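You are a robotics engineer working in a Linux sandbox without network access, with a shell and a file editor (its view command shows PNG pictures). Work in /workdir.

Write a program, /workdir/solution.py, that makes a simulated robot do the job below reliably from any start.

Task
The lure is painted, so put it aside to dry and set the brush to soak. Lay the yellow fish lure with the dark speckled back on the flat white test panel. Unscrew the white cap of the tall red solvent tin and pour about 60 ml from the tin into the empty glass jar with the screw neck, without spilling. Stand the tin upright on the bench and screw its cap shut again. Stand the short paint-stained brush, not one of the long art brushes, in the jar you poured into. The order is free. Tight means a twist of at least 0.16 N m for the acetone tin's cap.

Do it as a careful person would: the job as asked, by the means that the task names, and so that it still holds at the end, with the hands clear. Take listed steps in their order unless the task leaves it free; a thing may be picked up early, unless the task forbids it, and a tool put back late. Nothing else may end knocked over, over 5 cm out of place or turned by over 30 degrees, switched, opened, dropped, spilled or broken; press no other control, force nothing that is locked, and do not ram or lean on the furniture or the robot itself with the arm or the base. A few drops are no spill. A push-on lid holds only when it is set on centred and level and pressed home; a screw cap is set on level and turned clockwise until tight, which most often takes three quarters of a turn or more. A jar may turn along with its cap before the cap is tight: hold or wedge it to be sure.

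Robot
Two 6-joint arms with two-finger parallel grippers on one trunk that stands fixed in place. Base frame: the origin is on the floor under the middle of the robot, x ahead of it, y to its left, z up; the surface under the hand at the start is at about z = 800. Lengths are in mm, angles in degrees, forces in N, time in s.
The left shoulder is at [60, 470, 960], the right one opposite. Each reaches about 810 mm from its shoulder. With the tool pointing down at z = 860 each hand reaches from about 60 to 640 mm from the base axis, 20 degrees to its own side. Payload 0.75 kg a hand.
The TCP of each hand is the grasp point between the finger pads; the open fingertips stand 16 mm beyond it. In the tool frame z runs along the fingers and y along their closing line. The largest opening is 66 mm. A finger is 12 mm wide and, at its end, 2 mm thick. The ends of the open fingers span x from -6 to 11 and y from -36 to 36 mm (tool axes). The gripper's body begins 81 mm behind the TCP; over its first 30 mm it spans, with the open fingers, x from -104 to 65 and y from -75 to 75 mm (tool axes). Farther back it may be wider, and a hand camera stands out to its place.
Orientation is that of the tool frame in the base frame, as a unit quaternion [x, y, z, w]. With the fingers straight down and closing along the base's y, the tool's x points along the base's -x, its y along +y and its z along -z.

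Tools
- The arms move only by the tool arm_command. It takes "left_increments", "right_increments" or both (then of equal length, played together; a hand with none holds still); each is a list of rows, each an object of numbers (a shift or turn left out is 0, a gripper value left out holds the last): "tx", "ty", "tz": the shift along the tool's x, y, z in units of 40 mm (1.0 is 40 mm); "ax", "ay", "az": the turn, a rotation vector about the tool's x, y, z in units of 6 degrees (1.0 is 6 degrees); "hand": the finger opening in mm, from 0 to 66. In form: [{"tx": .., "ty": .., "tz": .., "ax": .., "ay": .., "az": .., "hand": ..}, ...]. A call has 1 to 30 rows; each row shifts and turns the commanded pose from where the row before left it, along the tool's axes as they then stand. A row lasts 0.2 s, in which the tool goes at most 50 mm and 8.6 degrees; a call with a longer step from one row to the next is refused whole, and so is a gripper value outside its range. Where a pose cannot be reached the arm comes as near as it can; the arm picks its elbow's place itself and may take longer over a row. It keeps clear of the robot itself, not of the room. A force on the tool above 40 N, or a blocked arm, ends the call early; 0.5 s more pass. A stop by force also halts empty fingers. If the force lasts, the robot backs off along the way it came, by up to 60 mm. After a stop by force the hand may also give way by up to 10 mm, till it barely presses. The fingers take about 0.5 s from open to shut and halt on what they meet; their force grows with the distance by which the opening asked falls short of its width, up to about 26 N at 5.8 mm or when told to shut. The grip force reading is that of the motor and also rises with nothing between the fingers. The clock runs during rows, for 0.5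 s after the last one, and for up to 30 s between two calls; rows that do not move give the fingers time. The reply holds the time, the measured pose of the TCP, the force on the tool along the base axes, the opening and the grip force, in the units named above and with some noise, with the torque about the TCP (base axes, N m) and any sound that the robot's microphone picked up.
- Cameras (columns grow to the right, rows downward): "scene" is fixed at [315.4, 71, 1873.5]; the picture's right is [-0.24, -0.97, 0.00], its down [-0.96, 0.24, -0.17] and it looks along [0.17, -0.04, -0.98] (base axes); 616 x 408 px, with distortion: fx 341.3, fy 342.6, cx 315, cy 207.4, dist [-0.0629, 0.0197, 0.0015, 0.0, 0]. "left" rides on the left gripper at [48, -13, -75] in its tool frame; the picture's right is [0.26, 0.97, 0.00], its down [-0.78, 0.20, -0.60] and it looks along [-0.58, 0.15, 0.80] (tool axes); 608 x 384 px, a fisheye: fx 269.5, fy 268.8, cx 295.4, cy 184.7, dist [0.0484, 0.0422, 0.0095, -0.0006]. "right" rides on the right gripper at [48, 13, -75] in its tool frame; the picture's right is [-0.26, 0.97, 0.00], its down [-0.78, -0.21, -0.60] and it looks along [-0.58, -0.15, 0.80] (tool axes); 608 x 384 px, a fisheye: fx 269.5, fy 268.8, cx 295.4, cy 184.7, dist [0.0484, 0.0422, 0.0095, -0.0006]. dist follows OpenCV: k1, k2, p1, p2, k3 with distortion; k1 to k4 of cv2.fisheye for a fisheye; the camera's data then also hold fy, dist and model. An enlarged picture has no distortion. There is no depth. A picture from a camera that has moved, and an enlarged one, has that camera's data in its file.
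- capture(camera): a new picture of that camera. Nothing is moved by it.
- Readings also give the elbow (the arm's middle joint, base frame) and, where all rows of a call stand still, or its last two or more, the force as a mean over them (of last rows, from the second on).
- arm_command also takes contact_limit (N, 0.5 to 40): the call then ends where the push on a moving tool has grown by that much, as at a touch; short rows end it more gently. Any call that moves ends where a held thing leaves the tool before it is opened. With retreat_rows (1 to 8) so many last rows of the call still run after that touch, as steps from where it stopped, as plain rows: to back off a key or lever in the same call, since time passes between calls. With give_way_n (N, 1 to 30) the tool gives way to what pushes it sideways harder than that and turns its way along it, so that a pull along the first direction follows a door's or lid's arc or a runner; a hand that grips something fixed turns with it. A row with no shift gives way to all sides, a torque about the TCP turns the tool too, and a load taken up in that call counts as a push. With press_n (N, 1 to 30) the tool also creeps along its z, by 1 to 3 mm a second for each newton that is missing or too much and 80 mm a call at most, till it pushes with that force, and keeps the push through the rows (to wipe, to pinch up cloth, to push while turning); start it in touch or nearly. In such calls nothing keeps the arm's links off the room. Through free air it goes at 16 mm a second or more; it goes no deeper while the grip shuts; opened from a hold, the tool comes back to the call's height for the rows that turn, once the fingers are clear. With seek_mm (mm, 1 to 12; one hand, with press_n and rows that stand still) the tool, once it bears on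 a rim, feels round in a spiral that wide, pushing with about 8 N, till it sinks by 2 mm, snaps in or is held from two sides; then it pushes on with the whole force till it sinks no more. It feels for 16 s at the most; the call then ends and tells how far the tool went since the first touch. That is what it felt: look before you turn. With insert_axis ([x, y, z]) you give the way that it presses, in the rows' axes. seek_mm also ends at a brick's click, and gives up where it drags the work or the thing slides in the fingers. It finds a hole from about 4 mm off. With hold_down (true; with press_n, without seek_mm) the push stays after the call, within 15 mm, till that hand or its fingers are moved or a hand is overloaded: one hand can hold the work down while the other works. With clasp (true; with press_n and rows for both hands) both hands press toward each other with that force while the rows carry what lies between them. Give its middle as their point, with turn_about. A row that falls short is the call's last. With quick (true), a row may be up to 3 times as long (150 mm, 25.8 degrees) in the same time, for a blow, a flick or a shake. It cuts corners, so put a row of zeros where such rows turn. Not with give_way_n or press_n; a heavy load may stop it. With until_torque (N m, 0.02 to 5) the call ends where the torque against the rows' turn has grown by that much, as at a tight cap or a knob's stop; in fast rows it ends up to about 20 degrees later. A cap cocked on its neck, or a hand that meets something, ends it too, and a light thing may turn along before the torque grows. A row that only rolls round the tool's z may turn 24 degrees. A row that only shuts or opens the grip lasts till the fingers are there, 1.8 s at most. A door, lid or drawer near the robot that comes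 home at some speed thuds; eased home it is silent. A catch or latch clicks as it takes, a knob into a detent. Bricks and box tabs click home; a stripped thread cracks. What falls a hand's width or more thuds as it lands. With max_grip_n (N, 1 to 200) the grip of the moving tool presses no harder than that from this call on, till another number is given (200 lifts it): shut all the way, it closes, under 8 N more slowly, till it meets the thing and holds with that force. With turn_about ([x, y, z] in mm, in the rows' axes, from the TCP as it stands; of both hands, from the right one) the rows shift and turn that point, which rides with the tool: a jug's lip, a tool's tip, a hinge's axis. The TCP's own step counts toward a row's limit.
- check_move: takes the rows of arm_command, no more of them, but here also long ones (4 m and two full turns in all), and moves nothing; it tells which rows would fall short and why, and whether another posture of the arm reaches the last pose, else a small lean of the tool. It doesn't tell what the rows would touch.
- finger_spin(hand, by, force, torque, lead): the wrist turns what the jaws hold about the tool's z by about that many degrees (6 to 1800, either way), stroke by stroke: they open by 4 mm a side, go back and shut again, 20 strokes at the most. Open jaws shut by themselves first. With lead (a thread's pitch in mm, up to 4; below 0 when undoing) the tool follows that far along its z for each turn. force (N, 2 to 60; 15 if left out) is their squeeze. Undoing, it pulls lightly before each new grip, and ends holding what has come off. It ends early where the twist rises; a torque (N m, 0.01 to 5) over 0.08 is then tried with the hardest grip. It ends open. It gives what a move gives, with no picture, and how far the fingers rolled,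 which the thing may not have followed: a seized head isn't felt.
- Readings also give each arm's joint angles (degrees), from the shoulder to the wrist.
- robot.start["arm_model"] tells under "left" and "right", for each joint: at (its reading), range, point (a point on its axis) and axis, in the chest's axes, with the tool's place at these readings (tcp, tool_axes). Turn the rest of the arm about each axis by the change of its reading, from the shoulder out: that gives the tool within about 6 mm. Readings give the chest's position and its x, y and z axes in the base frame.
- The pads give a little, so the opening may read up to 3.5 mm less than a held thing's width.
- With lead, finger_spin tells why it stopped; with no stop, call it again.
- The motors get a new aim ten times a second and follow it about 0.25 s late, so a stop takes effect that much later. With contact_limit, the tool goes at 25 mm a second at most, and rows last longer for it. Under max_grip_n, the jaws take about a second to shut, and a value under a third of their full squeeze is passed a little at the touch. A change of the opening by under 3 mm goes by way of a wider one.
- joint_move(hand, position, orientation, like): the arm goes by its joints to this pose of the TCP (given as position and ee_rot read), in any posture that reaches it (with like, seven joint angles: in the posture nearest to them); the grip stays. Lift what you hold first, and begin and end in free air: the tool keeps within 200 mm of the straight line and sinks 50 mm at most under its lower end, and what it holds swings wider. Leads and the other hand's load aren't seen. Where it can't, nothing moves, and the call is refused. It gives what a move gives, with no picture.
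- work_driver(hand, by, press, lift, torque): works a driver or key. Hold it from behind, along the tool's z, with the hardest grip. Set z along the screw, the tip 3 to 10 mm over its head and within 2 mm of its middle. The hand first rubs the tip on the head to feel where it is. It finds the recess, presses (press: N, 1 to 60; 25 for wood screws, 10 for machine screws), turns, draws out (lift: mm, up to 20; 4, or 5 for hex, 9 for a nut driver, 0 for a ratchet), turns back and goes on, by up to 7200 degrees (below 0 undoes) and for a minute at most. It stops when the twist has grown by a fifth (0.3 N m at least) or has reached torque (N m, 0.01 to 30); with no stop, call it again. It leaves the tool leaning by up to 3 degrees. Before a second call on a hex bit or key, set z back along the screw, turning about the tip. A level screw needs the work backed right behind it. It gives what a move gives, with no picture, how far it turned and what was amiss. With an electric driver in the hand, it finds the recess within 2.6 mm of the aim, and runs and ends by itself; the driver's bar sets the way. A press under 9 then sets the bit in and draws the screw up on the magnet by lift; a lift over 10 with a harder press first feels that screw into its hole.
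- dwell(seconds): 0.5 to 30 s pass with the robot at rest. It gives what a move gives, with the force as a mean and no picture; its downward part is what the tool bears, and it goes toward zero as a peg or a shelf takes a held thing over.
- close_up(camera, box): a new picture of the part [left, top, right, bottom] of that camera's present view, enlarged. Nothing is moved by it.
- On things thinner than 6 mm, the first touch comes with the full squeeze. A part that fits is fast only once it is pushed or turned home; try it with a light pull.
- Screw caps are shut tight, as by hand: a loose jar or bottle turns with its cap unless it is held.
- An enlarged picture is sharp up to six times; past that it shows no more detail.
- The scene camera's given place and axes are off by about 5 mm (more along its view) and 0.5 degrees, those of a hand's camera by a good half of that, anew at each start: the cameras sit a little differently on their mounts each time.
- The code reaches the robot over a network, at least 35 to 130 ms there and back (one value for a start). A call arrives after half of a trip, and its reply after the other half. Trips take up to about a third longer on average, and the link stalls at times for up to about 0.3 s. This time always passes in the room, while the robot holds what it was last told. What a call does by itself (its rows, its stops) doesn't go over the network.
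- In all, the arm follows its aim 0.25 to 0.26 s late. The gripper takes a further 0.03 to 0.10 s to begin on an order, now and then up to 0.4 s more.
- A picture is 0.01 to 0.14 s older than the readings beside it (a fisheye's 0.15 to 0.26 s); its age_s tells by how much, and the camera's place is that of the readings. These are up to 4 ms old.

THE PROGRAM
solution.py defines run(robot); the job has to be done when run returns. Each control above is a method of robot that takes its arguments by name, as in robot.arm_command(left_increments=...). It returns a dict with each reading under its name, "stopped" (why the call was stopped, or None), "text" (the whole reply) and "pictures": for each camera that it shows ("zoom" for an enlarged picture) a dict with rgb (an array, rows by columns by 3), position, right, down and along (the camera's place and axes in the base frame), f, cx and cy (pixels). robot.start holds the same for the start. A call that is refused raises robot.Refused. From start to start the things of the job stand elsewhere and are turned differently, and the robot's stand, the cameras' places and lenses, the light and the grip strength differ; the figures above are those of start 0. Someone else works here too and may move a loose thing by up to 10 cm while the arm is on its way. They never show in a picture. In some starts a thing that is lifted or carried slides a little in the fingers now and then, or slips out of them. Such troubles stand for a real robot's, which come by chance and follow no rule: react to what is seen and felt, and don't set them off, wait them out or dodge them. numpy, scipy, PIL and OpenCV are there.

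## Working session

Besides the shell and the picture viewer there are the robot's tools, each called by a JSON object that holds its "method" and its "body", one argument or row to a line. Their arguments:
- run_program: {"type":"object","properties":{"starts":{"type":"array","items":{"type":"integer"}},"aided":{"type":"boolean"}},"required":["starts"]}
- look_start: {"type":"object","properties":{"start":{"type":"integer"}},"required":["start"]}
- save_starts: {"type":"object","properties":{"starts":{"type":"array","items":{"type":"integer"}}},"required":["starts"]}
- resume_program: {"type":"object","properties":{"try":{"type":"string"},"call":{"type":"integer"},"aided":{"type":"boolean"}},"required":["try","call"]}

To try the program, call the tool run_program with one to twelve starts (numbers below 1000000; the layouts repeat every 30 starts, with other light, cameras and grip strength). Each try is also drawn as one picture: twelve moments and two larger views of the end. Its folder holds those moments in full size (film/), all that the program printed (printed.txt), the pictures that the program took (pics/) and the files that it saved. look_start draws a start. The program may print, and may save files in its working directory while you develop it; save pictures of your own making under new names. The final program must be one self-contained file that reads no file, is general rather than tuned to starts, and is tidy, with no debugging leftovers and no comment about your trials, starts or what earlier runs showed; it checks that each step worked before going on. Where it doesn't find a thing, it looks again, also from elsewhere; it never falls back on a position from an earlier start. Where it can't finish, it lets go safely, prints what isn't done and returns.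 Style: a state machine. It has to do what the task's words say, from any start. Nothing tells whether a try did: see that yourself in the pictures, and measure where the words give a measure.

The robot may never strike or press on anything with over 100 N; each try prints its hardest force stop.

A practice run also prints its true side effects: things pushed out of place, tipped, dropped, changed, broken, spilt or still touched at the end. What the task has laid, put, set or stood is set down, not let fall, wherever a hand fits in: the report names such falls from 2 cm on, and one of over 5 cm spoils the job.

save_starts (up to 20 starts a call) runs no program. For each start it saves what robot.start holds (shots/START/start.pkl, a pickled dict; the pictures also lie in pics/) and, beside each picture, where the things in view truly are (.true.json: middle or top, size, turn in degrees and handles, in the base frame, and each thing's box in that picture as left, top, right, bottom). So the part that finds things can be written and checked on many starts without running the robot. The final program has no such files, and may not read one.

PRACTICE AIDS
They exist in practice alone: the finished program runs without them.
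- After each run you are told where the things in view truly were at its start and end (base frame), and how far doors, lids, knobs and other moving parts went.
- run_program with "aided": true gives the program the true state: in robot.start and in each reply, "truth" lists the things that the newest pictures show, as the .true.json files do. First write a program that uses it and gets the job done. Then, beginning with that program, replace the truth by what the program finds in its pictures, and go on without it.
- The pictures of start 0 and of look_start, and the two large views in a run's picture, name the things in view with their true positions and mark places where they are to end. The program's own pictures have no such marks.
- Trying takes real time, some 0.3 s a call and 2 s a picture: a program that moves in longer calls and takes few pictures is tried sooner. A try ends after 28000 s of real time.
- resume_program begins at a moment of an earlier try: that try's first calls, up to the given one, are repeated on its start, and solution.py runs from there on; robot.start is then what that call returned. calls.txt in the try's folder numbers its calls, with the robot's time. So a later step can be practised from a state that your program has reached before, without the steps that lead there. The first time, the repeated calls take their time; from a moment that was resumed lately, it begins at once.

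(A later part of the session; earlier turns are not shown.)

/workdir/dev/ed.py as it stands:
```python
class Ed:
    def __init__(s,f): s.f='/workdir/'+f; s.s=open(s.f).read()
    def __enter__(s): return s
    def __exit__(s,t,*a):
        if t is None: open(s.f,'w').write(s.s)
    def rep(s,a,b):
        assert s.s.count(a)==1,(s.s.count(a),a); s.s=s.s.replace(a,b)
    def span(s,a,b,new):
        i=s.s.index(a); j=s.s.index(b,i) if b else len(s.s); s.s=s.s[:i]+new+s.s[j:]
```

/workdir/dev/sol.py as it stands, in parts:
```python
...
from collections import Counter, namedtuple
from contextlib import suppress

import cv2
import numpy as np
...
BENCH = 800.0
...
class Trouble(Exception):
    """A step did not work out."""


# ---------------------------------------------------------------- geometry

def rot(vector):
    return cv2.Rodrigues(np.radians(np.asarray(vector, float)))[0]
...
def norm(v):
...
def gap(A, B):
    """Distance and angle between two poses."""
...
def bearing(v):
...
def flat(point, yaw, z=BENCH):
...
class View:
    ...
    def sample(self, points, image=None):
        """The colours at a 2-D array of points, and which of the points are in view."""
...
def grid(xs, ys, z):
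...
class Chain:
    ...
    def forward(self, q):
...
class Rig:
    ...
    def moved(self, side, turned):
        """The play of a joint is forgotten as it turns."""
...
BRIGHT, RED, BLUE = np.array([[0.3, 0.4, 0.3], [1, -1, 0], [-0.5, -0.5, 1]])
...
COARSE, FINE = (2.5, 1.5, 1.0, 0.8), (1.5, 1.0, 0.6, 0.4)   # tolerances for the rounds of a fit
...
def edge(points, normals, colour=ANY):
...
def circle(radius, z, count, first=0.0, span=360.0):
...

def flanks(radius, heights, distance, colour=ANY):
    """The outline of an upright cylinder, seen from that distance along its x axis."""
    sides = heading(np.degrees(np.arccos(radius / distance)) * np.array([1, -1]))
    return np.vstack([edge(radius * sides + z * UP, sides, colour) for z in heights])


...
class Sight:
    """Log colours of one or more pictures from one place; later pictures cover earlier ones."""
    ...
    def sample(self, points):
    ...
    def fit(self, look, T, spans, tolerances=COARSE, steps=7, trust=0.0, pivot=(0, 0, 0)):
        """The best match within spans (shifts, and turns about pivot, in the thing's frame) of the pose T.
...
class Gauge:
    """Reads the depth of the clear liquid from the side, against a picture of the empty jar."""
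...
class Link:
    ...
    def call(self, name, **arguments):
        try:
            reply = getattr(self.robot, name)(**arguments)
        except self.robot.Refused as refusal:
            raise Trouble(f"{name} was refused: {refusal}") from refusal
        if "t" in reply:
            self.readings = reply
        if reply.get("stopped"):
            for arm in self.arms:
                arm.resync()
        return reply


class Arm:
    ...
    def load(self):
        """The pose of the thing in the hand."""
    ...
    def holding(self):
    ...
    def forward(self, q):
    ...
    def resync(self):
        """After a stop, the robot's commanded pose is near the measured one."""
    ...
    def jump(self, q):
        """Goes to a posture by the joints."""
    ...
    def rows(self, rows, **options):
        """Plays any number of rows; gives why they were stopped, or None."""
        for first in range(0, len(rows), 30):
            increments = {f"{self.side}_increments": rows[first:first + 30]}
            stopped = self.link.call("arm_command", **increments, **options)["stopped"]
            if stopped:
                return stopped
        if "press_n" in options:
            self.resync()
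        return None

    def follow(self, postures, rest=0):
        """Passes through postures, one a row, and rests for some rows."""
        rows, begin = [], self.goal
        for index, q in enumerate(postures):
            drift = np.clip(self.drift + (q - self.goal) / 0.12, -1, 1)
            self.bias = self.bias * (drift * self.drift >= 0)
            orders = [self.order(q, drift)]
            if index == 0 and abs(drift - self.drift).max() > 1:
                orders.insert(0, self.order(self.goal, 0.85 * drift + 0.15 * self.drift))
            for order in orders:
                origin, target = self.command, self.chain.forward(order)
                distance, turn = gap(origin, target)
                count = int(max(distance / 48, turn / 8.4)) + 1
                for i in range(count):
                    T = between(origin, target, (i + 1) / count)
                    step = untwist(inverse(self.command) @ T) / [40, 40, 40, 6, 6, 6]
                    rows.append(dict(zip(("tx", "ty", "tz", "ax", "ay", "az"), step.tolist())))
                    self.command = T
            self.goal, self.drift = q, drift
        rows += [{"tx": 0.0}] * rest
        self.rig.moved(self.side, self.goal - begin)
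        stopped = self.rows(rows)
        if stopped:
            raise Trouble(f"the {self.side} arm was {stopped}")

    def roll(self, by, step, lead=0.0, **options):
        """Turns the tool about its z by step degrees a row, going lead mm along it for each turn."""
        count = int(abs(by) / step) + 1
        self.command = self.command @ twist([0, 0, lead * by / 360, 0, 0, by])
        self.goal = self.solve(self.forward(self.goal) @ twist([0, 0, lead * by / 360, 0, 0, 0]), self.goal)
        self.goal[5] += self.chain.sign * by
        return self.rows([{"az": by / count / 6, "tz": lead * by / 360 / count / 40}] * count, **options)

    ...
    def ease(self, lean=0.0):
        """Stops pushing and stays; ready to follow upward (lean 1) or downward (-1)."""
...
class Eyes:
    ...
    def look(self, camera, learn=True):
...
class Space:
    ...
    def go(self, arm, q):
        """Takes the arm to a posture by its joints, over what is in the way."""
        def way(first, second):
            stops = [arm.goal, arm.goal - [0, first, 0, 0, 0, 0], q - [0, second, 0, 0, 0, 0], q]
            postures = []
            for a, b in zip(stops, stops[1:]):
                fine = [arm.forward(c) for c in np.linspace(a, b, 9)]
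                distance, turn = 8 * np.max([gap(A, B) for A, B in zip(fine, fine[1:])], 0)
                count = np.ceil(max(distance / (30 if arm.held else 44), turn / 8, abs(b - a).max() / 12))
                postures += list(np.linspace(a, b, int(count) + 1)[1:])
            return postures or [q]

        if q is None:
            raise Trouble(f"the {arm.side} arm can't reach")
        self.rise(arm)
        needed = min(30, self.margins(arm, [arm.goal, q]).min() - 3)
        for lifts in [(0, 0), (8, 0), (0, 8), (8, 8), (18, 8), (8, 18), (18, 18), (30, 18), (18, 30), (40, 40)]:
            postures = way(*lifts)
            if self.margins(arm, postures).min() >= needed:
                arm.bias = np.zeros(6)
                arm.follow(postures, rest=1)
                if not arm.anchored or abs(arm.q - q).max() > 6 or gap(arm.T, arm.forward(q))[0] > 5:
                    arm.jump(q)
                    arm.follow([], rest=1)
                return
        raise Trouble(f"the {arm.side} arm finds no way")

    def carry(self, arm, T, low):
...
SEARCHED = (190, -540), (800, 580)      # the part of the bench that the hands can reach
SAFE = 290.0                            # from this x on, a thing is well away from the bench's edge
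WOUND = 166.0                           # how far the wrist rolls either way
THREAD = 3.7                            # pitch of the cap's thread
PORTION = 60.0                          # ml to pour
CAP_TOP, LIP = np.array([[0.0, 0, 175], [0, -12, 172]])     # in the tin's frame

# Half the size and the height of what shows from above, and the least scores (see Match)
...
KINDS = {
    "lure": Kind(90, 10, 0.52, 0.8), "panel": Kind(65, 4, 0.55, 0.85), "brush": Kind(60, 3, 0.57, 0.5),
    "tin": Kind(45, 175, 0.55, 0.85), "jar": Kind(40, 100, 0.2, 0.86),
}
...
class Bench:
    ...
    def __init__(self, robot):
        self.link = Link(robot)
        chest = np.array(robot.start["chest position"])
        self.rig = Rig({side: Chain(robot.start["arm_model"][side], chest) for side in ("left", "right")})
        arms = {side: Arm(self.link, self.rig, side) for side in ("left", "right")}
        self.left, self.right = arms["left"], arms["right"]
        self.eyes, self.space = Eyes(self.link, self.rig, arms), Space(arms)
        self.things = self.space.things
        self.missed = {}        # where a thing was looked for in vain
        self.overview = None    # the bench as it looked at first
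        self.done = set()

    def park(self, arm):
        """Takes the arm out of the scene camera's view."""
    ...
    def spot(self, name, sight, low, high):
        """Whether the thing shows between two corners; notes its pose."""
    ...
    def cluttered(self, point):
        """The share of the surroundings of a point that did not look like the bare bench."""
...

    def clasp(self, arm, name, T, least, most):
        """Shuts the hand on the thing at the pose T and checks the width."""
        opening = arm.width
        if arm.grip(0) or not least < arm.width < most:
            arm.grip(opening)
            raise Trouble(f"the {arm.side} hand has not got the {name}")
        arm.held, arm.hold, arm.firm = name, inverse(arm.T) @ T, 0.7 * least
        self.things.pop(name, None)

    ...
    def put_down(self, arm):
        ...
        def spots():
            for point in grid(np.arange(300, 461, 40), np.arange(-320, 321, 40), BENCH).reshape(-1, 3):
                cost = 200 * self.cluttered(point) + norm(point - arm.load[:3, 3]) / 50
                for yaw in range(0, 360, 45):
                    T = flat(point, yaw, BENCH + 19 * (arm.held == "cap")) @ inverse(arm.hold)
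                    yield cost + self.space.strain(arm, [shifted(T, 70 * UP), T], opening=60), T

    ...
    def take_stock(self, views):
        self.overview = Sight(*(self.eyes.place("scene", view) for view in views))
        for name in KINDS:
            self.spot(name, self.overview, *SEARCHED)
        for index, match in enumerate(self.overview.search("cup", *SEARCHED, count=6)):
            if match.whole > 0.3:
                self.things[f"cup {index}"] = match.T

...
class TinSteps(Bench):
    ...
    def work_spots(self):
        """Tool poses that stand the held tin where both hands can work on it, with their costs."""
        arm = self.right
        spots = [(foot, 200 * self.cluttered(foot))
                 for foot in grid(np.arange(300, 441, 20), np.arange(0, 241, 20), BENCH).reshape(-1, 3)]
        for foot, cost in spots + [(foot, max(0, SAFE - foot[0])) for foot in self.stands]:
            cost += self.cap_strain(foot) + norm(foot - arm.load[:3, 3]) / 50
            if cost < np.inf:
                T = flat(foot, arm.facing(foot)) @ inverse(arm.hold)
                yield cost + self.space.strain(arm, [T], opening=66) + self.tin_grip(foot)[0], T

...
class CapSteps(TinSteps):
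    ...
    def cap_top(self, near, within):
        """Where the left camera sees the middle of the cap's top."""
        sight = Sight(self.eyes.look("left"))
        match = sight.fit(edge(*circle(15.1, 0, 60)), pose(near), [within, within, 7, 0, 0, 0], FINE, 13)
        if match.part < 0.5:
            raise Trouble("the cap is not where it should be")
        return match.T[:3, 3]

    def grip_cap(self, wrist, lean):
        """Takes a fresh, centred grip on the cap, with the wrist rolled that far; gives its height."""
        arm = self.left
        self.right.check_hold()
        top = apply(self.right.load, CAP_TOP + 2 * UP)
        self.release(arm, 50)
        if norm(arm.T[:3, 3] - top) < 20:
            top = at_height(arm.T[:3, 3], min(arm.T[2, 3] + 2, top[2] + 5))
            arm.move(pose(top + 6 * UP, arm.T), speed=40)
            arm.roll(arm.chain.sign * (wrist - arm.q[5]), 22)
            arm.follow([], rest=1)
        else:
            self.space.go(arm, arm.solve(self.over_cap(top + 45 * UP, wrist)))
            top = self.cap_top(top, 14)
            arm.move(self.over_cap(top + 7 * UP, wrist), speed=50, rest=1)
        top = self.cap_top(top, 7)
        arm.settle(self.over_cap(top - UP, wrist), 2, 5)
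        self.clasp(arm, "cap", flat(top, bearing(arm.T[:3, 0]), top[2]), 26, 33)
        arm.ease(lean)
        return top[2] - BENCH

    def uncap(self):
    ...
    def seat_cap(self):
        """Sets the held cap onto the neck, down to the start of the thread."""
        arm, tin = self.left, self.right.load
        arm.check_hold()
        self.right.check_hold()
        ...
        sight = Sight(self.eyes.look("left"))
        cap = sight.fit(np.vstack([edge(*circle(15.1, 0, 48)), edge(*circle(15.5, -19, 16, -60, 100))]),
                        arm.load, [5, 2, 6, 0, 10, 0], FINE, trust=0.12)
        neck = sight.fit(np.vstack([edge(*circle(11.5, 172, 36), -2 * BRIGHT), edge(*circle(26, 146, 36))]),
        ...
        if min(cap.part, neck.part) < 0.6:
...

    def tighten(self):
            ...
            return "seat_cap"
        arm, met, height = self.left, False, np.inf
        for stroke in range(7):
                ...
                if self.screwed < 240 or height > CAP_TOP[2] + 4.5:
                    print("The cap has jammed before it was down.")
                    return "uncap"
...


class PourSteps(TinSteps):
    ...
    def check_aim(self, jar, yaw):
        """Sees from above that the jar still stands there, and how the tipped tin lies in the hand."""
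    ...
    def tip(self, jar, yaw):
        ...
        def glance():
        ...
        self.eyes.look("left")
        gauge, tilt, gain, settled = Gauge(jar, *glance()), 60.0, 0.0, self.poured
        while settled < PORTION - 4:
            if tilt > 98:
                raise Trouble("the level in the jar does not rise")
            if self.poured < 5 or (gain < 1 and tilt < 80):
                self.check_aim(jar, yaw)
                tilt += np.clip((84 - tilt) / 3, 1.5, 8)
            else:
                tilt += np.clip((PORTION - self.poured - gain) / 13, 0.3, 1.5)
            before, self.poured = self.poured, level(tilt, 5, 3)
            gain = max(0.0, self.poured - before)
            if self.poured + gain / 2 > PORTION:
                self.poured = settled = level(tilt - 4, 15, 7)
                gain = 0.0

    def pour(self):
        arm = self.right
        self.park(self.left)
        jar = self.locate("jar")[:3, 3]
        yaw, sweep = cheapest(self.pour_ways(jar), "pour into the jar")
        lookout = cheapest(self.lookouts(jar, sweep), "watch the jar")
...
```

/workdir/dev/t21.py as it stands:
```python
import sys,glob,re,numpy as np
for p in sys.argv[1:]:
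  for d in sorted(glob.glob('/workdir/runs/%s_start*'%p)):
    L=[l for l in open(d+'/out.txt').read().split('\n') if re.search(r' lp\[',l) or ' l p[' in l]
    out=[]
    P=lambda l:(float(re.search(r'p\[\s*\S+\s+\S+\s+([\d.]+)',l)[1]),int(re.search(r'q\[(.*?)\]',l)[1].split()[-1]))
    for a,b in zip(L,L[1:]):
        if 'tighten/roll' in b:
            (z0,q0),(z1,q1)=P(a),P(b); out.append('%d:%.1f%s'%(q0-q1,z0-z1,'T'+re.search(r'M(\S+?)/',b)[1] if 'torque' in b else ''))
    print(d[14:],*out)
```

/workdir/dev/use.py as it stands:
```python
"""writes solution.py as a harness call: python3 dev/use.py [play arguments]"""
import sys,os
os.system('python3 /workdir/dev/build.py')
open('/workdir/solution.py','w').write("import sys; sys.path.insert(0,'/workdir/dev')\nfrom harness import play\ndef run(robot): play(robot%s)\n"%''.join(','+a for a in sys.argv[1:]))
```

View /workdir/view/m.png

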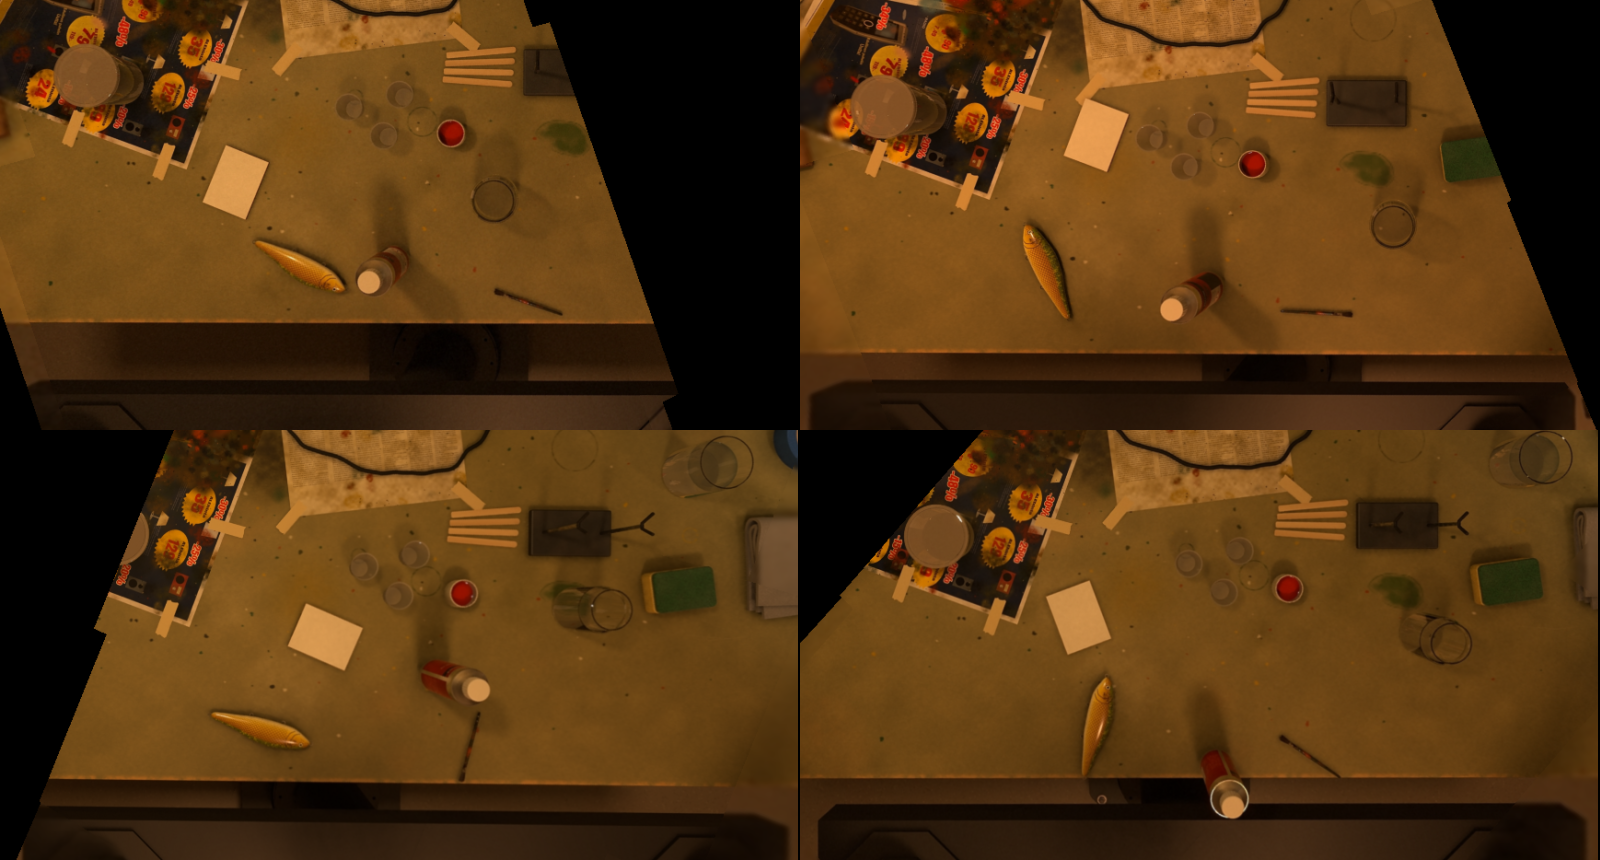

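```bash
cd /workdir/dev && python3 - <<'E'
from ed import Ed
with Ed('src/40_job.py') as e:
    e.rep("SAFE = 290.0                            # from this x on, a thing is well away from the bench's edge\n","")
    e.rep("""        self.done = set()

    def park""","""        self.safe = 0.0         # from this x on, a thing is well away from the bench's edge
        self.done = set()

    def park""")
    e.rep("""    def clasp(self, arm,""","""    def free_spots(self, ys, step):
        \"\"\"Points on the bench, away from its edge, with the cost of putting something there.\"\"\"
        points = grid(self.safe + np.arange(10, 171, step), np.arange(*ys, step), BENCH).reshape(-1, 3)
        return [(200 * self.cluttered(point), point) for point in points]

    def clasp(self, arm,""")
    e.rep("""            for point in grid(np.arange(300, 461, 40), np.arange(-320, 321, 40), BENCH).reshape(-1, 3):
                cost = 200 * self.cluttered(point) + norm(point - arm.load[:3, 3]) / 50
""","""            for cost, point in self.free_spots((-320, 321), 40):
                cost += norm(point - arm.load[:3, 3]) / 50
""")
    e.rep("""        spots = [(foot, 200 * self.cluttered(foot))
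                 for foot in grid(np.arange(300, 441, 20), np.arange(0, 241, 20), BENCH).reshape(-1, 3)]
        for foot, cost in spots + [(foot, max(0, SAFE - foot[0])) for foot in self.stands]:
""","""        for cost, foot in self.free_spots((0, 241), 20) + [(max(0, self.safe - foot[0]), foot) for foot in self.stands]:
""")
    e.rep("""        for name in KINDS:
            self.spot(name, self.overview""","""        xs = np.arange(360, 150, -2)
        level = np.median(self.overview.sample(grid(xs, np.arange(-400, 401, 10), BENCH))[0] @ BRIGHT, 1)
        self.safe = 62 + max(xs[level < level[0] - 0.4], default=xs[0] - 62)
        for name in KINDS:
            self.spot(name, self.overview""")
    e.s=e.s.replace("SAFE","self.safe")
    e.span('''        sight = Sight(self.eyes.look("left"))
        match = sight.fit(edge(*circle(15.1, 0, 60))''','''        if match.part < 0.5:''','''        sight = Sight(self.eyes.look("left"))
        T = flat(near, bearing(sight.eye - near), near[2])
        match = sight.fit(cap_look(), T, [within, within, 7, 0, 0, 0], FINE, 13, trust=0.06)
''')
    e.rep('''sight.fit(np.vstack([edge(*circle(15.1, 0, 48)), edge(*circle(15.5, -19, 16, -60, 100))]),
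                        arm.load, [5, 2, 6, 0, 10, 0], FINE, trust=0.12)''','''sight.fit(cap_look(16, 100), arm.load, [5, 2, 6, 0, 10, 0], FINE, trust=0.12)''')
    e.rep('''with the wrist rolled that far; gives its height."""''','''with the wrist rolled that far."""''')
    e.rep('''        arm.ease(lean)
        return top[2] - BENCH
''','''        arm.ease(lean)
''')
    e.span('''        arm, met, height = self.left, False, np.inf''','''                    print("The cap has jammed''','''        arm, met, sunk = self.left, False, 0.0
        for stroke in range(7):
            if stroke or not arm.holding():
                self.grip_cap(arm.q[5] if met and arm.q[5] > -100 else WOUND, -1)
            before, height = arm.q[5], arm.T[2, 3]
            stopped = arm.roll(40 if met else before + WOUND, 2 if met else 6, THREAD, until_torque=0.27)
            self.screwed += before - arm.q[5]
            sunk += height - arm.T[2, 3]
            again, met = met and before - arm.q[5] < 25, "torque" in (stopped or "")
            if again and met:
                if self.screwed < 240 or sunk < 2.2:
''')
    e.span('''        gauge, tilt, gain, settled = Gauge''','''    def pour(self):''','''        gauge, tilt, gain, settled = Gauge(jar, *glance()), 60.0, 0.0, self.poured
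        while self.poured < PORTION - 3:
            if tilt > 98:
                raise Trouble("the level in the jar does not rise")
            if self.poured < 5 or (gain < 1 and tilt < 80):
                self.check_aim(jar, yaw)
                tilt += np.clip((84 - tilt) / 3, 1.5, 8)
            else:
                tilt += np.clip((PORTION - self.poured - gain) / ML_PER_DEGREE, 0.3, 1.5)
            before, self.poured = self.poured, level(tilt, 5, 3)
            gain = max(0.0, self.poured - before)
        for _ in range(5):
            self.poured = settled = level(tilt - 4, 15, 7)
            if settled > PORTION - 6:
                return
            tilt += (PORTION - settled - AFTERFLOW) / ML_PER_DEGREE
            level(tilt, 5, 3)
        raise Trouble("the level in the jar stays too low")

''')
    e.rep("PORTION = 60.0                          # ml to pour\n","PORTION = 60.0                          # ml to pour\nML_PER_DEGREE, AFTERFLOW = 13.0, 8.0    # ml that a further degree gives, and that the same tilt gives again\n")
with Ed('src/15_vision.py') as e:
    e.rep('''def flanks(''','''def cap_look(count=24, span=120):
    """The cap's top, and the part of its lower rim that faces along x."""
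    return np.vstack([edge(*circle(15.1, 0, 48)), edge(*circle(15.5, -19, count, -60, span))])


def flanks(''')
with Ed('src/00_geometry.py') as e:
    e.rep("from contextlib import suppress\n","from contextlib import suppress\nfrom itertools import groupby\n")
with Ed('src/20_arm.py') as e:
    e.span('''            stopped = self.link.call("arm_command"''','''    def follow(''','''            reply = self.link.call("arm_command", **increments, **options)
            if reply["stopped"]:
                return reply["stopped"]
            if "out of reach" in reply["text"]:
                self.resync()
                return "left short of its aim"
        return None

''')
    e.rep('''    def roll(self, by,''','''    def travel(self, postures):
        """Passes through postures in free air; by the joints where the wrist is straight and rows would go astray."""
        self.bias = np.zeros(6)
        straight = abs(np.array([self.goal, *postures])[:, 4]) < 8
        for crossing, part in groupby(zip(straight[:-1] | straight[1:], postures), key=lambda pair: pair[0]):
            part = [q for _, q in part]
            with suppress(Refusal):
                while crossing and part:
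                    self.jump(part[:6][-1])
                    part = part[6:]
            self.follow(part, rest=1)
        q = postures[-1]
        if not self.anchored or abs(self.q - q).max() > 6 or gap(self.T, self.forward(q))[0] > 5:
            with suppress(Refusal):
                self.jump(q)
                self.follow([], rest=1)
        if abs(self.q - q).max() > 12 or gap(self.T, self.forward(q))[0] > 12:
            self.resync()
            raise Trouble(f"the {self.side} arm has not got to its aim")

    def roll(self, by,''')
    e.rep('''raise Trouble(f"{name} was refused''','''raise Refusal(f"{name} was refused''')
with Ed('src/00_geometry.py') as e:
    e.rep('''    """A step did not work out."""
''','''    """A step did not work out."""


class Refusal(Trouble):
    """The robot would not do a call, and nothing has moved."""
''')
with Ed('src/30_space.py') as e:
    e.span('''                arm.bias = np.zeros(6)
                arm.follow(postures, rest=1)
                if not arm.anchored''','''                return
        raise Trouble(f"the {arm.side} arm finds no way")''','''                arm.travel(postures)
''')
E
cd /workdir && python3 dev/use.py && cat > dev/t23.py <<'E'
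import sys,glob,pickle; sys.path.insert(0,'/workdir/dev')
from sol import *
o=[]
for d in sorted(glob.glob('/workdir/runs/032_start*')+glob.glob('/workdir/runs/026_start*')+glob.glob('/workdir/runs/021_start*')):
    S,_=pickle.load(open(d+'/big.pkl','rb'))
    xs = np.arange(360, 150, -2)
    level = np.median(S.sample(grid(xs, np.arange(-400, 401, 10), BENCH))[0] @ BRIGHT, 1)
    o.append((d.split('start')[1],int(62 + max(xs[level < level[0] - 0.4], default=xs[0] - 62))))
print(o)
E
python3 dev/t23.py; grep -n "press_n" src/*.py
```

```text
[('0', 290), ('1', 290), ('10', 292), ('11', 340), ('12', 290), ('2', 254), ('3', 286), ('4', 288), ('6', 340), ('7', 286), ('8', 286), ('9', 284), ('13', 296), ('14', 288), ('15', 290), ('16', 292), ('18', 294), ('19', 284), ('20', 290), ('21', 290), ('22', 286), ('23', 286), ('24', 244), ('25', 288), ('26', 336), ('27', 286), ('28', 286), ('29', 294), ('43', 294), ('44', 286), ('45', 252), ('47', 338), ('48', 292), ('5', 290), ('50', 292), ('54', 246)]
```

```bash
cd /workdir/dev && python3 - <<'E'
from ed import Ed
with Ed('src/40_job.py') as e:
    e.rep("xs = np.arange(360, 150, -2)","xs = np.arange(360, STAND[0] + 38, -2)")
    e.rep("default=xs[0] - 62)","default=xs[-1])")
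    e.rep("well away from the bench's edge\n","well away from the bench's edge and the robot\n")
with Ed('src/20_arm.py') as e:
    e.rep("            self.follow(part, rest=1)\n","            if part:\n                self.follow(part, rest=1)\n")
E
cd /workdir && python3 dev/use.py
```

```text
(no output)
```

{"method": "run_program", "body": {
  "starts": [60,61,62,63,64,66,67,68,69,70,71,72],
  "aided": true
}}

```text
start 60: the program ran to its end; ended at 414 s after 260 calls; force stops 0; side effects: none; picture: runs/033_start60/film.png
truly, at the start (base frame, mm): yellow zander lure middle [366.0, 124.0, 810.0], turned -96.0 degrees; white test panel middle [488.0, 220.0, 802.0], turned -50.0 degrees; acetone tin middle [358.0, -108.0, 886.0], turned 114.0 degrees; waste paint jar middle [496.0, -290.0, 850.0], turned 15.0 degrees; painting bench top top [695.0, 250.0, 800.0], turned -90.0 degrees; stained paint brush middle [335.0, -224.0, 803.0], turned 61.0 degrees; acetone tin's cap middle [358.0, -108.0, 965.0], turned 114.0 degrees; china pot of red paint middle [540.0, -90.0, 815.0], turned -90.0 degrees; plastic mixing cup middle [535.0, 15.0, 821.0], turned -90.0 degrees; plastic mixing cup middle [580.0, 70.0, 821.0], turned -90.0 degrees; plastic mixing cup middle [600.0, -10.0, 821.0], turned -90.0 degrees; clean stirring stick middle [625.0, -130.0, 801.0], turned -94.0 degrees
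truly, at the end (base frame, mm): yellow zander lure middle [478.0, 229.0, 814.0], turned 131.0 degrees; white test panel middle [487.0, 218.0, 802.0], turned -50.0 degrees; acetone tin middle [320.0, 226.0, 886.0], turned 123.0 degrees; waste paint jar middle [496.0, -290.0, 850.0], turned 15.0 degrees; painting bench top top [695.0, 250.0, 800.0], turned -90.0 degrees; stained paint brush middle [493.0, -285.0, 863.0], turned 168.0 degrees; acetone tin's cap middle [320.0, 226.0, 965.0], turned -23.0 degrees
pick_brush: the right hand has not got the brush
The jar holds about 60 ml.

start 61: the program ran to its end; ended at 409 s after 267 calls; force stops 0; side effects: none; picture: runs/033_start61/film.png
truly, at the start (base frame, mm): yellow zander lure middle [372.0, 299.0, 810.0], turned 167.0 degrees; white test panel middle [609.0, 158.0, 802.0], turned -79.0 degrees; acetone tin middle [375.0, 40.0, 886.0], turned -15.0 degrees; waste paint jar middle [377.0, -128.0, 850.0], turned -20.0 degrees; painting bench top top [695.0, 200.0, 800.0], turned -90.0 degrees; stained paint brush middle [329.0, -343.0, 803.0], turned -179.0 degrees; acetone tin's cap middle [375.0, 40.0, 965.0], turned -15.0 degrees; plastic mixing cup middle [535.0, -35.0, 821.0], turned -90.0 degrees; china pot of red paint middle [540.0, -140.0, 815.0], turned -90.0 degrees; plastic mixing cup middle [580.0, 20.0, 821.0], turned -90.0 degrees; plastic mixing cup middle [600.0, -60.0, 821.0], turned -90.0 degrees
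truly, at the end (base frame, mm): yellow zander lure middle [610.0, 150.0, 814.0], turned -66.0 degrees; white test panel middle [609.0, 158.0, 802.0], turned -79.0 degrees; acetone tin middle [321.0, 108.0, 886.0], turned 15.0 degrees; waste paint jar middle [377.0, -128.0, 850.0], turned -20.0 degrees; painting bench top top [695.0, 200.0, 800.0], turned -90.0 degrees; stained paint brush middle [375.0, -124.0, 863.0], turned -146.0 degrees; sponge middle [550.0, -490.0, 816.0]; sanding block middle [555.0, 640.0, 815.0], turned -78.0 degrees
pick_brush: the right hand has not got the brush
The jar holds about 58 ml.

start 62: the program ran to its end; ended at 375 s after 249 calls; force stops 0; side effects: none; picture: runs/033_start62/film.png
truly, at the start (base frame, mm): yellow zander lure middle [398.0, 439.0, 810.0], turned -19.0 degrees; white test panel middle [621.0, 334.0, 802.0], turned 127.0 degrees; acetone tin middle [465.0, 16.0, 886.0], turned 100.0 degrees; waste paint jar middle [414.0, -221.0, 850.0], turned -123.0 degrees; painting bench top top [695.0, 350.0, 800.0], turned -90.0 degrees; stained paint brush middle [307.0, -81.0, 803.0], turned -18.0 degrees; acetone tin's cap middle [465.0, 16.0, 965.0], turned 100.0 degrees; plastic mixing cup middle [535.0, 115.0, 821.0], turned -90.0 degrees; china pot of red paint middle [540.0, 10.0, 815.0], turned -90.0 degrees; plastic mixing cup middle [580.0, 170.0, 821.0], turned -90.0 degrees; plastic mixing cup middle [600.0, 90.0, 821.0], turned -90.0 degrees
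truly, at the end (base frame, mm): yellow zander lure middle [629.0, 327.0, 814.0], turned -40.0 degrees; white test panel middle [621.0, 334.0, 802.0], turned 127.0 degrees; acetone tin middle [301.0, 105.0, 886.0], turned 125.0 degrees; waste paint jar middle [414.0, -221.0, 850.0], turned -123.0 degrees; painting bench top top [695.0, 350.0, 800.0], turned -90.0 degrees; stained paint brush middle [413.0, -218.0, 863.0], turned -83.0 degrees
The jar holds about 59 ml.

start 63: the program ran to its end; ended at 426 s after 265 calls; force stops 0; side effects: none; picture: runs/033_start63/film.png
truly, at the start (base frame, mm): yellow zander lure middle [411.0, 269.0, 810.0], turned 12.0 degrees; white test panel middle [595.0, 168.0, 802.0], turned -91.0 degrees; acetone tin middle [291.0, 18.0, 886.0], turned 179.0 degrees; waste paint jar middle [335.0, -92.0, 850.0], turned -98.0 degrees; painting bench top top [695.0, 250.0, 800.0], turned -90.0 degrees; stained paint brush middle [328.0, -247.0, 803.0], turned 149.0 degrees; acetone tin's cap middle [291.0, 18.0, 965.0], turned 179.0 degrees; china pot of red paint middle [540.0, -90.0, 815.0], turned -90.0 degrees; plastic mixing cup middle [535.0, 15.0, 821.0], turned -90.0 degrees; plastic mixing cup middle [600.0, -10.0, 821.0], turned -90.0 degrees; plastic mixing cup middle [580.0, 70.0, 821.0], turned -90.0 degrees
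truly, at the end (base frame, mm): yellow zander lure middle [600.0, 158.0, 814.0], turned -56.0 degrees; white test panel middle [595.0, 168.0, 802.0], turned -91.0 degrees; acetone tin middle [308.0, 189.0, 886.0], turned -158.0 degrees; waste paint jar middle [335.0, -92.0, 850.0], turned -98.0 degrees; painting bench top top [695.0, 250.0, 800.0], turned -90.0 degrees; stained paint brush middle [334.0, -91.0, 863.0], turned -151.0 degrees; acetone tin's cap middle [308.0, 189.0, 965.0], turned 57.0 degrees; sponge middle [550.0, -440.0, 816.0]
The jar holds about 63 ml.

start 64: the program ran to its end; ended at 431 s after 285 calls; force stops 0; side effects: none; picture: runs/033_start64/film.png
truly, at the start (base frame, mm): yellow zander lure middle [267.0, 132.0, 810.0], turned -78.0 degrees; white test panel middle [475.0, 116.0, 802.0], turned 80.0 degrees; acetone tin middle [410.0, -51.0, 886.0], turned -138.0 degrees; waste paint jar middle [452.0, -228.0, 850.0], turned 131.0 degrees; painting bench top top [695.0, 250.0, 800.0], turned -90.0 degrees; stained paint brush middle [314.0, -206.0, 803.0], turned 156.0 degrees; acetone tin's cap middle [410.0, -51.0, 965.0], turned -138.0 degrees; plastic mixing cup middle [535.0, 15.0, 821.0], turned -90.0 degrees; china pot of red paint middle [540.0, -90.0, 815.0], turned -90.0 degrees; plastic mixing cup middle [580.0, 70.0, 821.0], turned -90.0 degrees; plastic mixing cup middle [600.0, -10.0, 821.0], turned -90.0 degrees
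truly, at the end (base frame, mm): yellow zander lure middle [476.0, 106.0, 814.0], turned -87.0 degrees; white test panel middle [475.0, 116.0, 802.0], turned 80.0 degrees; acetone tin middle [338.0, 104.0, 886.0], turned -108.0 degrees; waste paint jar middle [452.0, -228.0, 850.0], turned 132.0 degrees; painting bench top top [695.0, 250.0, 800.0], turned -90.0 degrees; stained paint brush middle [457.0, -219.0, 859.0], turned -165.0 degrees
uncap: the left hand has not got the cap
The jar holds about 59 ml.

start 66: the program ran to its end; ended at 351 s after 227 calls; force stops 0; side effects: none; picture: runs/033_start66/film.png
truly, at the start (base frame, mm): yellow zander lure middle [398.0, 284.0, 810.0], turned 156.0 degrees; white test panel middle [589.0, 364.0, 802.0], turned -176.0 degrees; acetone tin middle [405.0, 168.0, 886.0], turned -100.0 degrees; waste paint jar middle [477.0, -215.0, 850.0], turned 111.0 degrees; painting bench top top [745.0, 350.0, 800.0], turned -90.0 degrees; stained paint brush middle [353.0, -228.0, 803.0], turned 61.0 degrees; acetone tin's cap middle [405.0, 168.0, 965.0], turned -100.0 degrees; plastic mixing cup middle [585.0, 115.0, 821.0], turned -90.0 degrees; china pot of red paint middle [590.0, 10.0, 815.0], turned -90.0 degrees
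truly, at the end (base frame, mm): yellow zander lure middle [577.0, 366.0, 814.0], turned -175.0 degrees; white test panel middle [589.0, 363.0, 802.0], turned -176.0 degrees; acetone tin middle [408.0, 171.0, 886.0], turned -98.0 degrees; waste paint jar middle [477.0, -215.0, 850.0], turned 111.0 degrees; painting bench top top [745.0, 350.0, 800.0], turned -90.0 degrees; stained paint brush middle [478.0, -210.0, 863.0], turned -172.0 degrees; acetone tin's cap middle [408.0, 171.0, 965.0], turned 112.0 degrees
The jar holds about 58 ml.

start 67: the program ran to its end; ended at 385 s after 242 calls; force stops 0; side effects: none; picture: runs/033_start67/film.png
truly, at the start (base frame, mm): yellow zander lure middle [409.0, 189.0, 810.0], turned -73.0 degrees; white test panel middle [537.0, 233.0, 802.0], turned -107.0 degrees; acetone tin middle [276.0, -5.0, 886.0], turned 13.0 degrees; waste paint jar middle [467.0, -222.0, 850.0], turned -2.0 degrees; painting bench top top [695.0, 250.0, 800.0], turned -90.0 degrees; stained paint brush middle [295.0, -134.0, 803.0], turned -67.0 degrees; acetone tin's cap middle [276.0, -5.0, 965.0], turned 13.0 degrees; china pot of red paint middle [540.0, -90.0, 815.0], turned -90.0 degrees; plastic mixing cup middle [535.0, 15.0, 821.0], turned -90.0 degrees; plastic mixing cup middle [580.0, 70.0, 821.0], turned -90.0 degrees; plastic mixing cup middle [600.0, -10.0, 821.0], turned -90.0 degrees
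truly, at the end (base frame, mm): yellow zander lure middle [537.0, 246.0, 814.0], turned 75.0 degrees; white test panel middle [537.0, 233.0, 802.0], turned -107.0 degrees; acetone tin middle [344.0, 106.0, 886.0], turned -5.0 degrees; waste paint jar middle [467.0, -222.0, 850.0], turned -2.0 degrees; painting bench top top [695.0, 250.0, 800.0], turned -90.0 degrees; stained paint brush middle [469.0, -220.0, 863.0], turned 174.0 degrees; sponge middle [550.0, -440.0, 816.0]
truly, parts that move: compressor's power switch turns from -12 (shut) to 12 (open) degrees: 12 at the start, 12 to 12 on the way, 12 at the end
The jar holds about 56 ml.

start 68: the program ran to its end; ended at 386 s after 241 calls; force stops 0; side effects: none; picture: runs/033_start68/film.png
truly, at the start (base frame, mm): yellow zander lure middle [305.0, 204.0, 810.0], turned -111.0 degrees; white test panel middle [671.0, 209.0, 803.0], turned 7.0 degrees; acetone tin middle [339.0, 7.0, 886.0], turned 122.0 degrees; waste paint jar middle [447.0, -130.0, 850.0], turned 37.0 degrees; painting bench top top [695.0, 250.0, 800.0], turned -90.0 degrees; stained paint brush middle [315.0, -353.0, 803.0], turned -53.0 degrees; acetone tin's cap middle [339.0, 7.0, 965.0], turned 122.0 degrees; plastic mixing cup middle [535.0, 15.0, 821.0], turned -90.0 degrees; china pot of red paint middle [540.0, -90.0, 815.0], turned -90.0 degrees; plastic mixing cup middle [580.0, 70.0, 821.0], turned -90.0 degrees
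truly, at the end (base frame, mm): yellow zander lure middle [677.0, 204.0, 814.0], turned -4.0 degrees; white test panel middle [671.0, 209.0, 803.0], turned 7.0 degrees; acetone tin middle [328.0, 88.0, 886.0], turned 127.0 degrees; waste paint jar middle [447.0, -130.0, 850.0], turned 37.0 degrees; painting bench top top [695.0, 250.0, 800.0], turned -90.0 degrees; stained paint brush middle [448.0, -128.0, 863.0], turned -168.0 degrees; sponge middle [550.0, -440.0, 816.0]
The jar holds about 61 ml.

start 69: the program ran to its end; ended at 392 s after 252 calls; force stops 0; side effects: none; picture: runs/033_start69/film.png
truly, at the start (base frame, mm): yellow zander lure middle [358.0, 147.0, 810.0], turned 117.0 degrees; white test panel middle [569.0, 165.0, 802.0], turned -69.0 degrees; acetone tin middle [307.0, -47.0, 886.0], turned 58.0 degrees; waste paint jar middle [466.0, -273.0, 850.0], turned -65.0 degrees; painting bench top top [695.0, 250.0, 800.0], turned -90.0 degrees; stained paint brush middle [354.0, -154.0, 803.0], turned -98.0 degrees; acetone tin's cap middle [307.0, -47.0, 965.0], turned 58.0 degrees; plastic mixing cup middle [535.0, 15.0, 821.0], turned -90.0 degrees; plastic mixing cup middle [580.0, 70.0, 821.0], turned -90.0 degrees; china pot of red paint middle [540.0, -90.0, 815.0], turned -90.0 degrees
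truly, at the end (base frame, mm): yellow zander lure middle [575.0, 160.0, 814.0], turned -45.0 degrees; white test panel middle [569.0, 165.0, 802.0], turned -69.0 degrees; acetone tin middle [428.0, 163.0, 886.0], turned 50.0 degrees; waste paint jar middle [466.0, -273.0, 850.0], turned -65.0 degrees; painting bench top top [695.0, 250.0, 800.0], turned -90.0 degrees; stained paint brush middle [468.0, -270.0, 863.0], turned -163.0 degrees
The jar holds about 58 ml.

start 70: the program ran to its end; ended at 422 s after 277 calls; force stops 0; side effects: none; picture: runs/033_start70/film.png
truly, at the start (base frame, mm): yellow zander lure middle [337.0, 280.0, 810.0], turned -148.0 degrees; white test panel middle [493.0, 232.0, 802.0], turned -160.0 degrees; acetone tin middle [385.0, -91.0, 886.0], turned 180.0 degrees; waste paint jar middle [423.0, -295.0, 850.0], turned -107.0 degrees; painting bench top top [695.0, 250.0, 800.0], turned -90.0 degrees; stained paint brush middle [306.0, -102.0, 803.0], turned -86.0 degrees; acetone tin's cap middle [385.0, -91.0, 965.0], turned 180.0 degrees; china pot of red paint middle [540.0, -90.0, 815.0], turned -90.0 degrees; plastic mixing cup middle [535.0, 15.0, 821.0], turned -90.0 degrees; plastic mixing cup middle [580.0, 70.0, 821.0], turned -90.0 degrees; plastic mixing cup middle [600.0, -10.0, 821.0], turned -90.0 degrees; clean stirring stick middle [625.0, -130.0, 801.0], turned -94.0 degrees
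truly, at the end (base frame, mm): yellow zander lure middle [501.0, 236.0, 814.0], turned 22.0 degrees; white test panel middle [493.0, 233.0, 802.0], turned -161.0 degrees; acetone tin middle [317.0, 88.0, 886.0], turned -171.0 degrees; waste paint jar middle [423.0, -295.0, 850.0], turned -107.0 degrees; painting bench top top [695.0, 250.0, 800.0], turned -90.0 degrees; stained paint brush middle [423.0, -290.0, 863.0], turned -170.0 degrees
pick_brush: the right hand has not got the brush
The jar holds about 61 ml.

start 71: the program ran to its end; ended at 404 s after 282 calls; force stops 0; side effects: none; picture: runs/033_start71/film.png
truly, at the start (base frame, mm): yellow zander lure middle [376.0, 302.0, 810.0], turned -177.0 degrees; white test panel middle [535.0, 327.0, 802.0], turned -97.0 degrees; acetone tin middle [494.0, 89.0, 886.0], turned 78.0 degrees; waste paint jar middle [482.0, -180.0, 850.0], turned 17.0 degrees; painting bench top top [745.0, 300.0, 800.0], turned -90.0 degrees; stained paint brush middle [378.0, -242.0, 803.0], turned -87.0 degrees; acetone tin's cap middle [494.0, 89.0, 965.0], turned 78.0 degrees; plastic mixing cup middle [585.0, 65.0, 821.0], turned -90.0 degrees; china pot of red paint middle [590.0, -40.0, 815.0], turned -90.0 degrees; plastic mixing cup middle [630.0, 120.0, 821.0], turned -90.0 degrees
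truly, at the end (base frame, mm): yellow zander lure middle [535.0, 337.0, 814.0], turned 82.0 degrees; white test panel middle [535.0, 327.0, 802.0], turned -97.0 degrees; acetone tin middle [355.0, 102.0, 886.0], turned 82.0 degrees; waste paint jar middle [482.0, -180.0, 850.0], turned 17.0 degrees; painting bench top top [745.0, 300.0, 800.0], turned -90.0 degrees; stained paint brush middle [482.0, -176.0, 863.0], turned -175.0 degrees
pick_lure: there is no way to pick up the lure
pick_lure: there is no way to pick up the lure
The jar holds about 65 ml.

start 72: the program ran to its end; ended at 405 s after 258 calls; force stops 0; side effects: none; picture: runs/033_start72/film.png
truly, at the start (base frame, mm): yellow zander lure middle [393.0, 74.0, 810.0], turned 3.0 degrees; white test panel middle [468.0, 172.0, 802.0], turned -154.0 degrees; acetone tin middle [284.0, -32.0, 886.0], turned -37.0 degrees; waste paint jar middle [484.0, -204.0, 850.0], turned -78.0 degrees; painting bench top top [695.0, 250.0, 800.0], turned -90.0 degrees; stained paint brush middle [291.0, -293.0, 803.0], turned -9.0 degrees; acetone tin's cap middle [284.0, -32.0, 965.0], turned -37.0 degrees; china pot of red paint middle [540.0, -90.0, 815.0], turned -90.0 degrees; plastic mixing cup middle [535.0, 15.0, 821.0], turned -90.0 degrees; plastic mixing cup middle [580.0, 70.0, 821.0], turned -90.0 degrees; plastic mixing cup middle [600.0, -10.0, 821.0], turned -90.0 degrees; clean stirring stick middle [625.0, -130.0, 801.0], turned -94.0 degrees
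truly, at the end (base frame, mm): yellow zander lure middle [478.0, 175.0, 814.0], turned 27.0 degrees; white test panel middle [467.0, 174.0, 802.0], turned -154.0 degrees; acetone tin middle [343.0, 145.0, 886.0], turned -46.0 degrees; waste paint jar middle [484.0, -204.0, 850.0], turned -78.0 degrees; painting bench top top [695.0, 250.0, 800.0], turned -90.0 degrees; stained paint brush middle [496.0, -197.0, 861.0], turned -163.0 degrees
The jar holds about 65 ml.
```

```bash
cd /workdir; python3 dev/sm.py 033 | grep -v SLID; python3 dev/t21.py 033; grep -n -B3 -A14 "TROUBLE pick_lure" runs/033_start71/out.txt | cut -c1-200 | head -60
```

```text
60 done 5 ml 14@85 28@87 43@88 52@89 56@89 58@89 60@85 | lure [-9, 11, 12] cap [0, 0, 79] tilt 0 brush [-3, 5, 13] 90
     225 MOVED brush [17, 48, 0, -1, 9]
     TROUBLE pick_brush the right hand has not got the brush
61 done 5 ml 21@87 38@88 43@89 51@90 58@90 58@86 | lure [1, -8, 12] cap [0, 0, 79] tilt 0 brush [-2, 4, 13] 90
     230 MOVED brush [28, -45, 0, 356, 9]
     TROUBLE pick_brush the right hand has not got the brush
62 done 5 ml 21@87 27@88 43@90 52@90 59@90 58@86 | lure [8, -7, 12] cap [0, 0, 79] tilt 0 brush [-1, 3, 13] 90
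63 done 5 ml 22@87 30@88 48@90 56@90 69@90 63@86 | lure [5, -10, 12] cap [0, 0, 79] tilt 0 brush [-1, 1, 13] 90
64 done 5 ml 20@87 37@88 44@89 55@90 61@90 59@86 | lure [1, -10, 12] cap [0, 0, 79] tilt 0 brush [5, 9, 9] 68
     TROUBLE uncap the left hand has not got the cap
66 done 5 ml 28@87 30@87 46@89 53@89 58@89 58@85 | lure [-12, 3, 12] cap [0, 0, 79] tilt 0 brush [1, 5, 13] 90
67 done 5 ml 18@85 20@87 41@88 47@88 58@90 56@85 | lure [0, 13, 12] cap [0, 0, 79] tilt 0 brush [2, 2, 13] 90
68 done 5 ml 16@87 31@89 48@90 55@90 63@90 61@86 | lure [6, -5, 11] cap [0, 0, 79] tilt 0 brush [1, 2, 13] 90
69 done 5 ml 29@87 34@87 49@89 52@89 58@89 58@85 | lure [6, -5, 12] cap [0, 0, 79] tilt 0 brush [2, 3, 13] 90
70 done 5 ml 22@87 43@88 43@88 54@90 63@90 61@86 | lure [8, 3, 12] cap [0, 0, 79] tilt 0 brush [0, 5, 13] 90
     235 MOVED brush [46, -46, 0, 1, 16]
     TROUBLE pick_brush the right hand has not got the brush
71 done 5 ml 23@87 33@88 43@89 59@90 52@86 62@90 65@85 | lure [0, 10, 12] cap [0, 0, 79] tilt 0 brush [0, 4, 13] 90
     TROUBLE pick_lure there is no way to pick up the lure
     TROUBLE pick_lure there is no way to pick up the lure
72 done 5 ml 18@87 32@88 46@90 52@90 55@90 73@91 64@86 | lure [11, 1, 12] cap [0, 0, 79] tilt 0 brush [12, 7, 11] 74
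033_start60 177:2.3 154:1.7 120:1.1T0.05 1:0.2T0.04
033_start61 177:2.4 154:1.4 119:1.7T0.08 1:0.0T0.09
033_start62 177:1.8 155:1.9 119:1.4T0.06 1:0.1T-0.22
033_start63 178:2.2 154:1.6 119:1.8T0.03 1:-0.1T0.04
033_start64 177:2.4 155:1.5 115:1.5T-0.03 0:-0.1T-0.05
033_start66 177:1.7 154:1.9 119:1.2T0.04 1:0.0T0.08
033_start67 178:2.3 155:1.7 116:1.4T-0.03 1:0.1T0.11
033_start68 178:2.2 154:1.8 120:1.2T-0.06 0:0.0T0.03
033_start69 177:1.9 154:1.9 116:1.2T-0.18 4:-0.1T0.06
033_start70 178:2.0 154:1.8 120:1.3T-0.21 2:0.0T-0.08
033_start71 177:1.9 155:1.7 154:1.6T-0.04 0:-0.1T0.03
033_start72 177:1.9 155:1.8 119:1.4T-0.29 2:-0.2T0.07
49-    search lure ['0.54', '0.36', '0.33', '0.24'] [548.5  55.3] -40 err [ 172.5 -246.7]
50-    fit find_lure/shows 1.00 1.00 [534.7 327.7 800. ] d [-0.   0.2  0.   0.   0.   0. ]
51-STATE pick_lure call 51 t 77.1 cpu 16
52:TROUBLE pick_lure there is no way to pick up the lure
53-STATE find_lure call 51 t 77.1 cpu 16
54-  52 81 go/travel l p[ 230.8  559.3 1107.6] e2.6 q[-28 -31 110   2 101  -1] w66.1 F12/6 M-0.04/-0.06 
55-    search lure ['0.05', '0.03', '0.02', '0.00'] [571.4  80.6] 168 err [ 195.4 -221.4]
56-    search lure ['0.04', '0.03', '0.00', '0.00'] [532.6 -30.6] 164 err [ 156.6 -332.6]
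57-    search lure ['0.50', '0.31', '0.29', '0.17'] [366.6 300.4] -175 err [-9.4 -1.6]
58-  64 86 go/travel l p[ 379.2  279.9 1050.3] e0.9 q[30 -2 94  2 82 -1] w66.1 F15/-5 M0.00/-0.05 
59-  65 look find_lure/locate/sights left marks 132
60-    search lure ['0.53', '0.29', '0.28', '0.21'] [549.4  55.7] -40 err [ 173.4 -246.3]
61-    fit find_lure/shows 1.00 1.00 [534.7 327.9 800. ] d [0.2 0.  0.  0.  0.  0. ]
62-STATE pick_lure call 66 t 86.5 cpu 18
63:TROUBLE pick_lure there is no way to pick up the lure
64-STATE find_lure call 66 t 86.5 cpu 18
65-  67 91 go/travel l p[ 230.8  559.4 1108.2] e2.1 q[-28 -31 110   2 101  -1] w66.1 F14/7 M0.04/-0.03 
66-    search lure ['0.00', '0.00', '0.00', '0.00'] [529.5  40.7] 138 err [ 153.5 -261.3]
67-    search lure ['0.04', '0.02', '0.01', '0.01'] [642.3  -3.1] 34 err [ 266.3 -305.1]
68-    search lure ['0.67', '0.35', '0.28', '0.23'] [376.4 300.9] -176 err [ 0.4 -1.1]
69-    fit find_lure/shows 1.00 1.00 [534.7 327.9 800. ] d [0. 0. 0. 0. 0. 0.]
70-STATE pick_lure call 79 t 90.6 cpu 19
71-  80 94 pick_lure/grip l p[ 230.2  559.1 1107.8] e2.4 q[-28 -31 110   2 101  -1] w66.1 F10/5 M0.00/-0.08 
72-  81 98 go/travel l p[389.4 298.8 918.6] e0.9 q[ 27   7 108   2  63  30] w66.1 F13/0 M-0.01/-0.05 
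73-  82 look pick_lure left marks 81
74-    fit pick_lure/confirm/shows 0.38 0.92 [379.5 301.6 800. ] d [-3.1 -0.5  0.   0.   0.   0.2]
75-  83 100 sink/move l p[392.8 301.1 850.2] e0.7 q[ 26  15 113   2  51  30] w66.1 F6/6 M0.03/-0.02 
76-  84 101 sink/nudge l p[392.8 300.1 840.9] e0.4 q[ 27  16 114   2  50  30] w66.1 F7/6 M-0.02/-0.02 
77-  85 look pick_lure left marks 0
```

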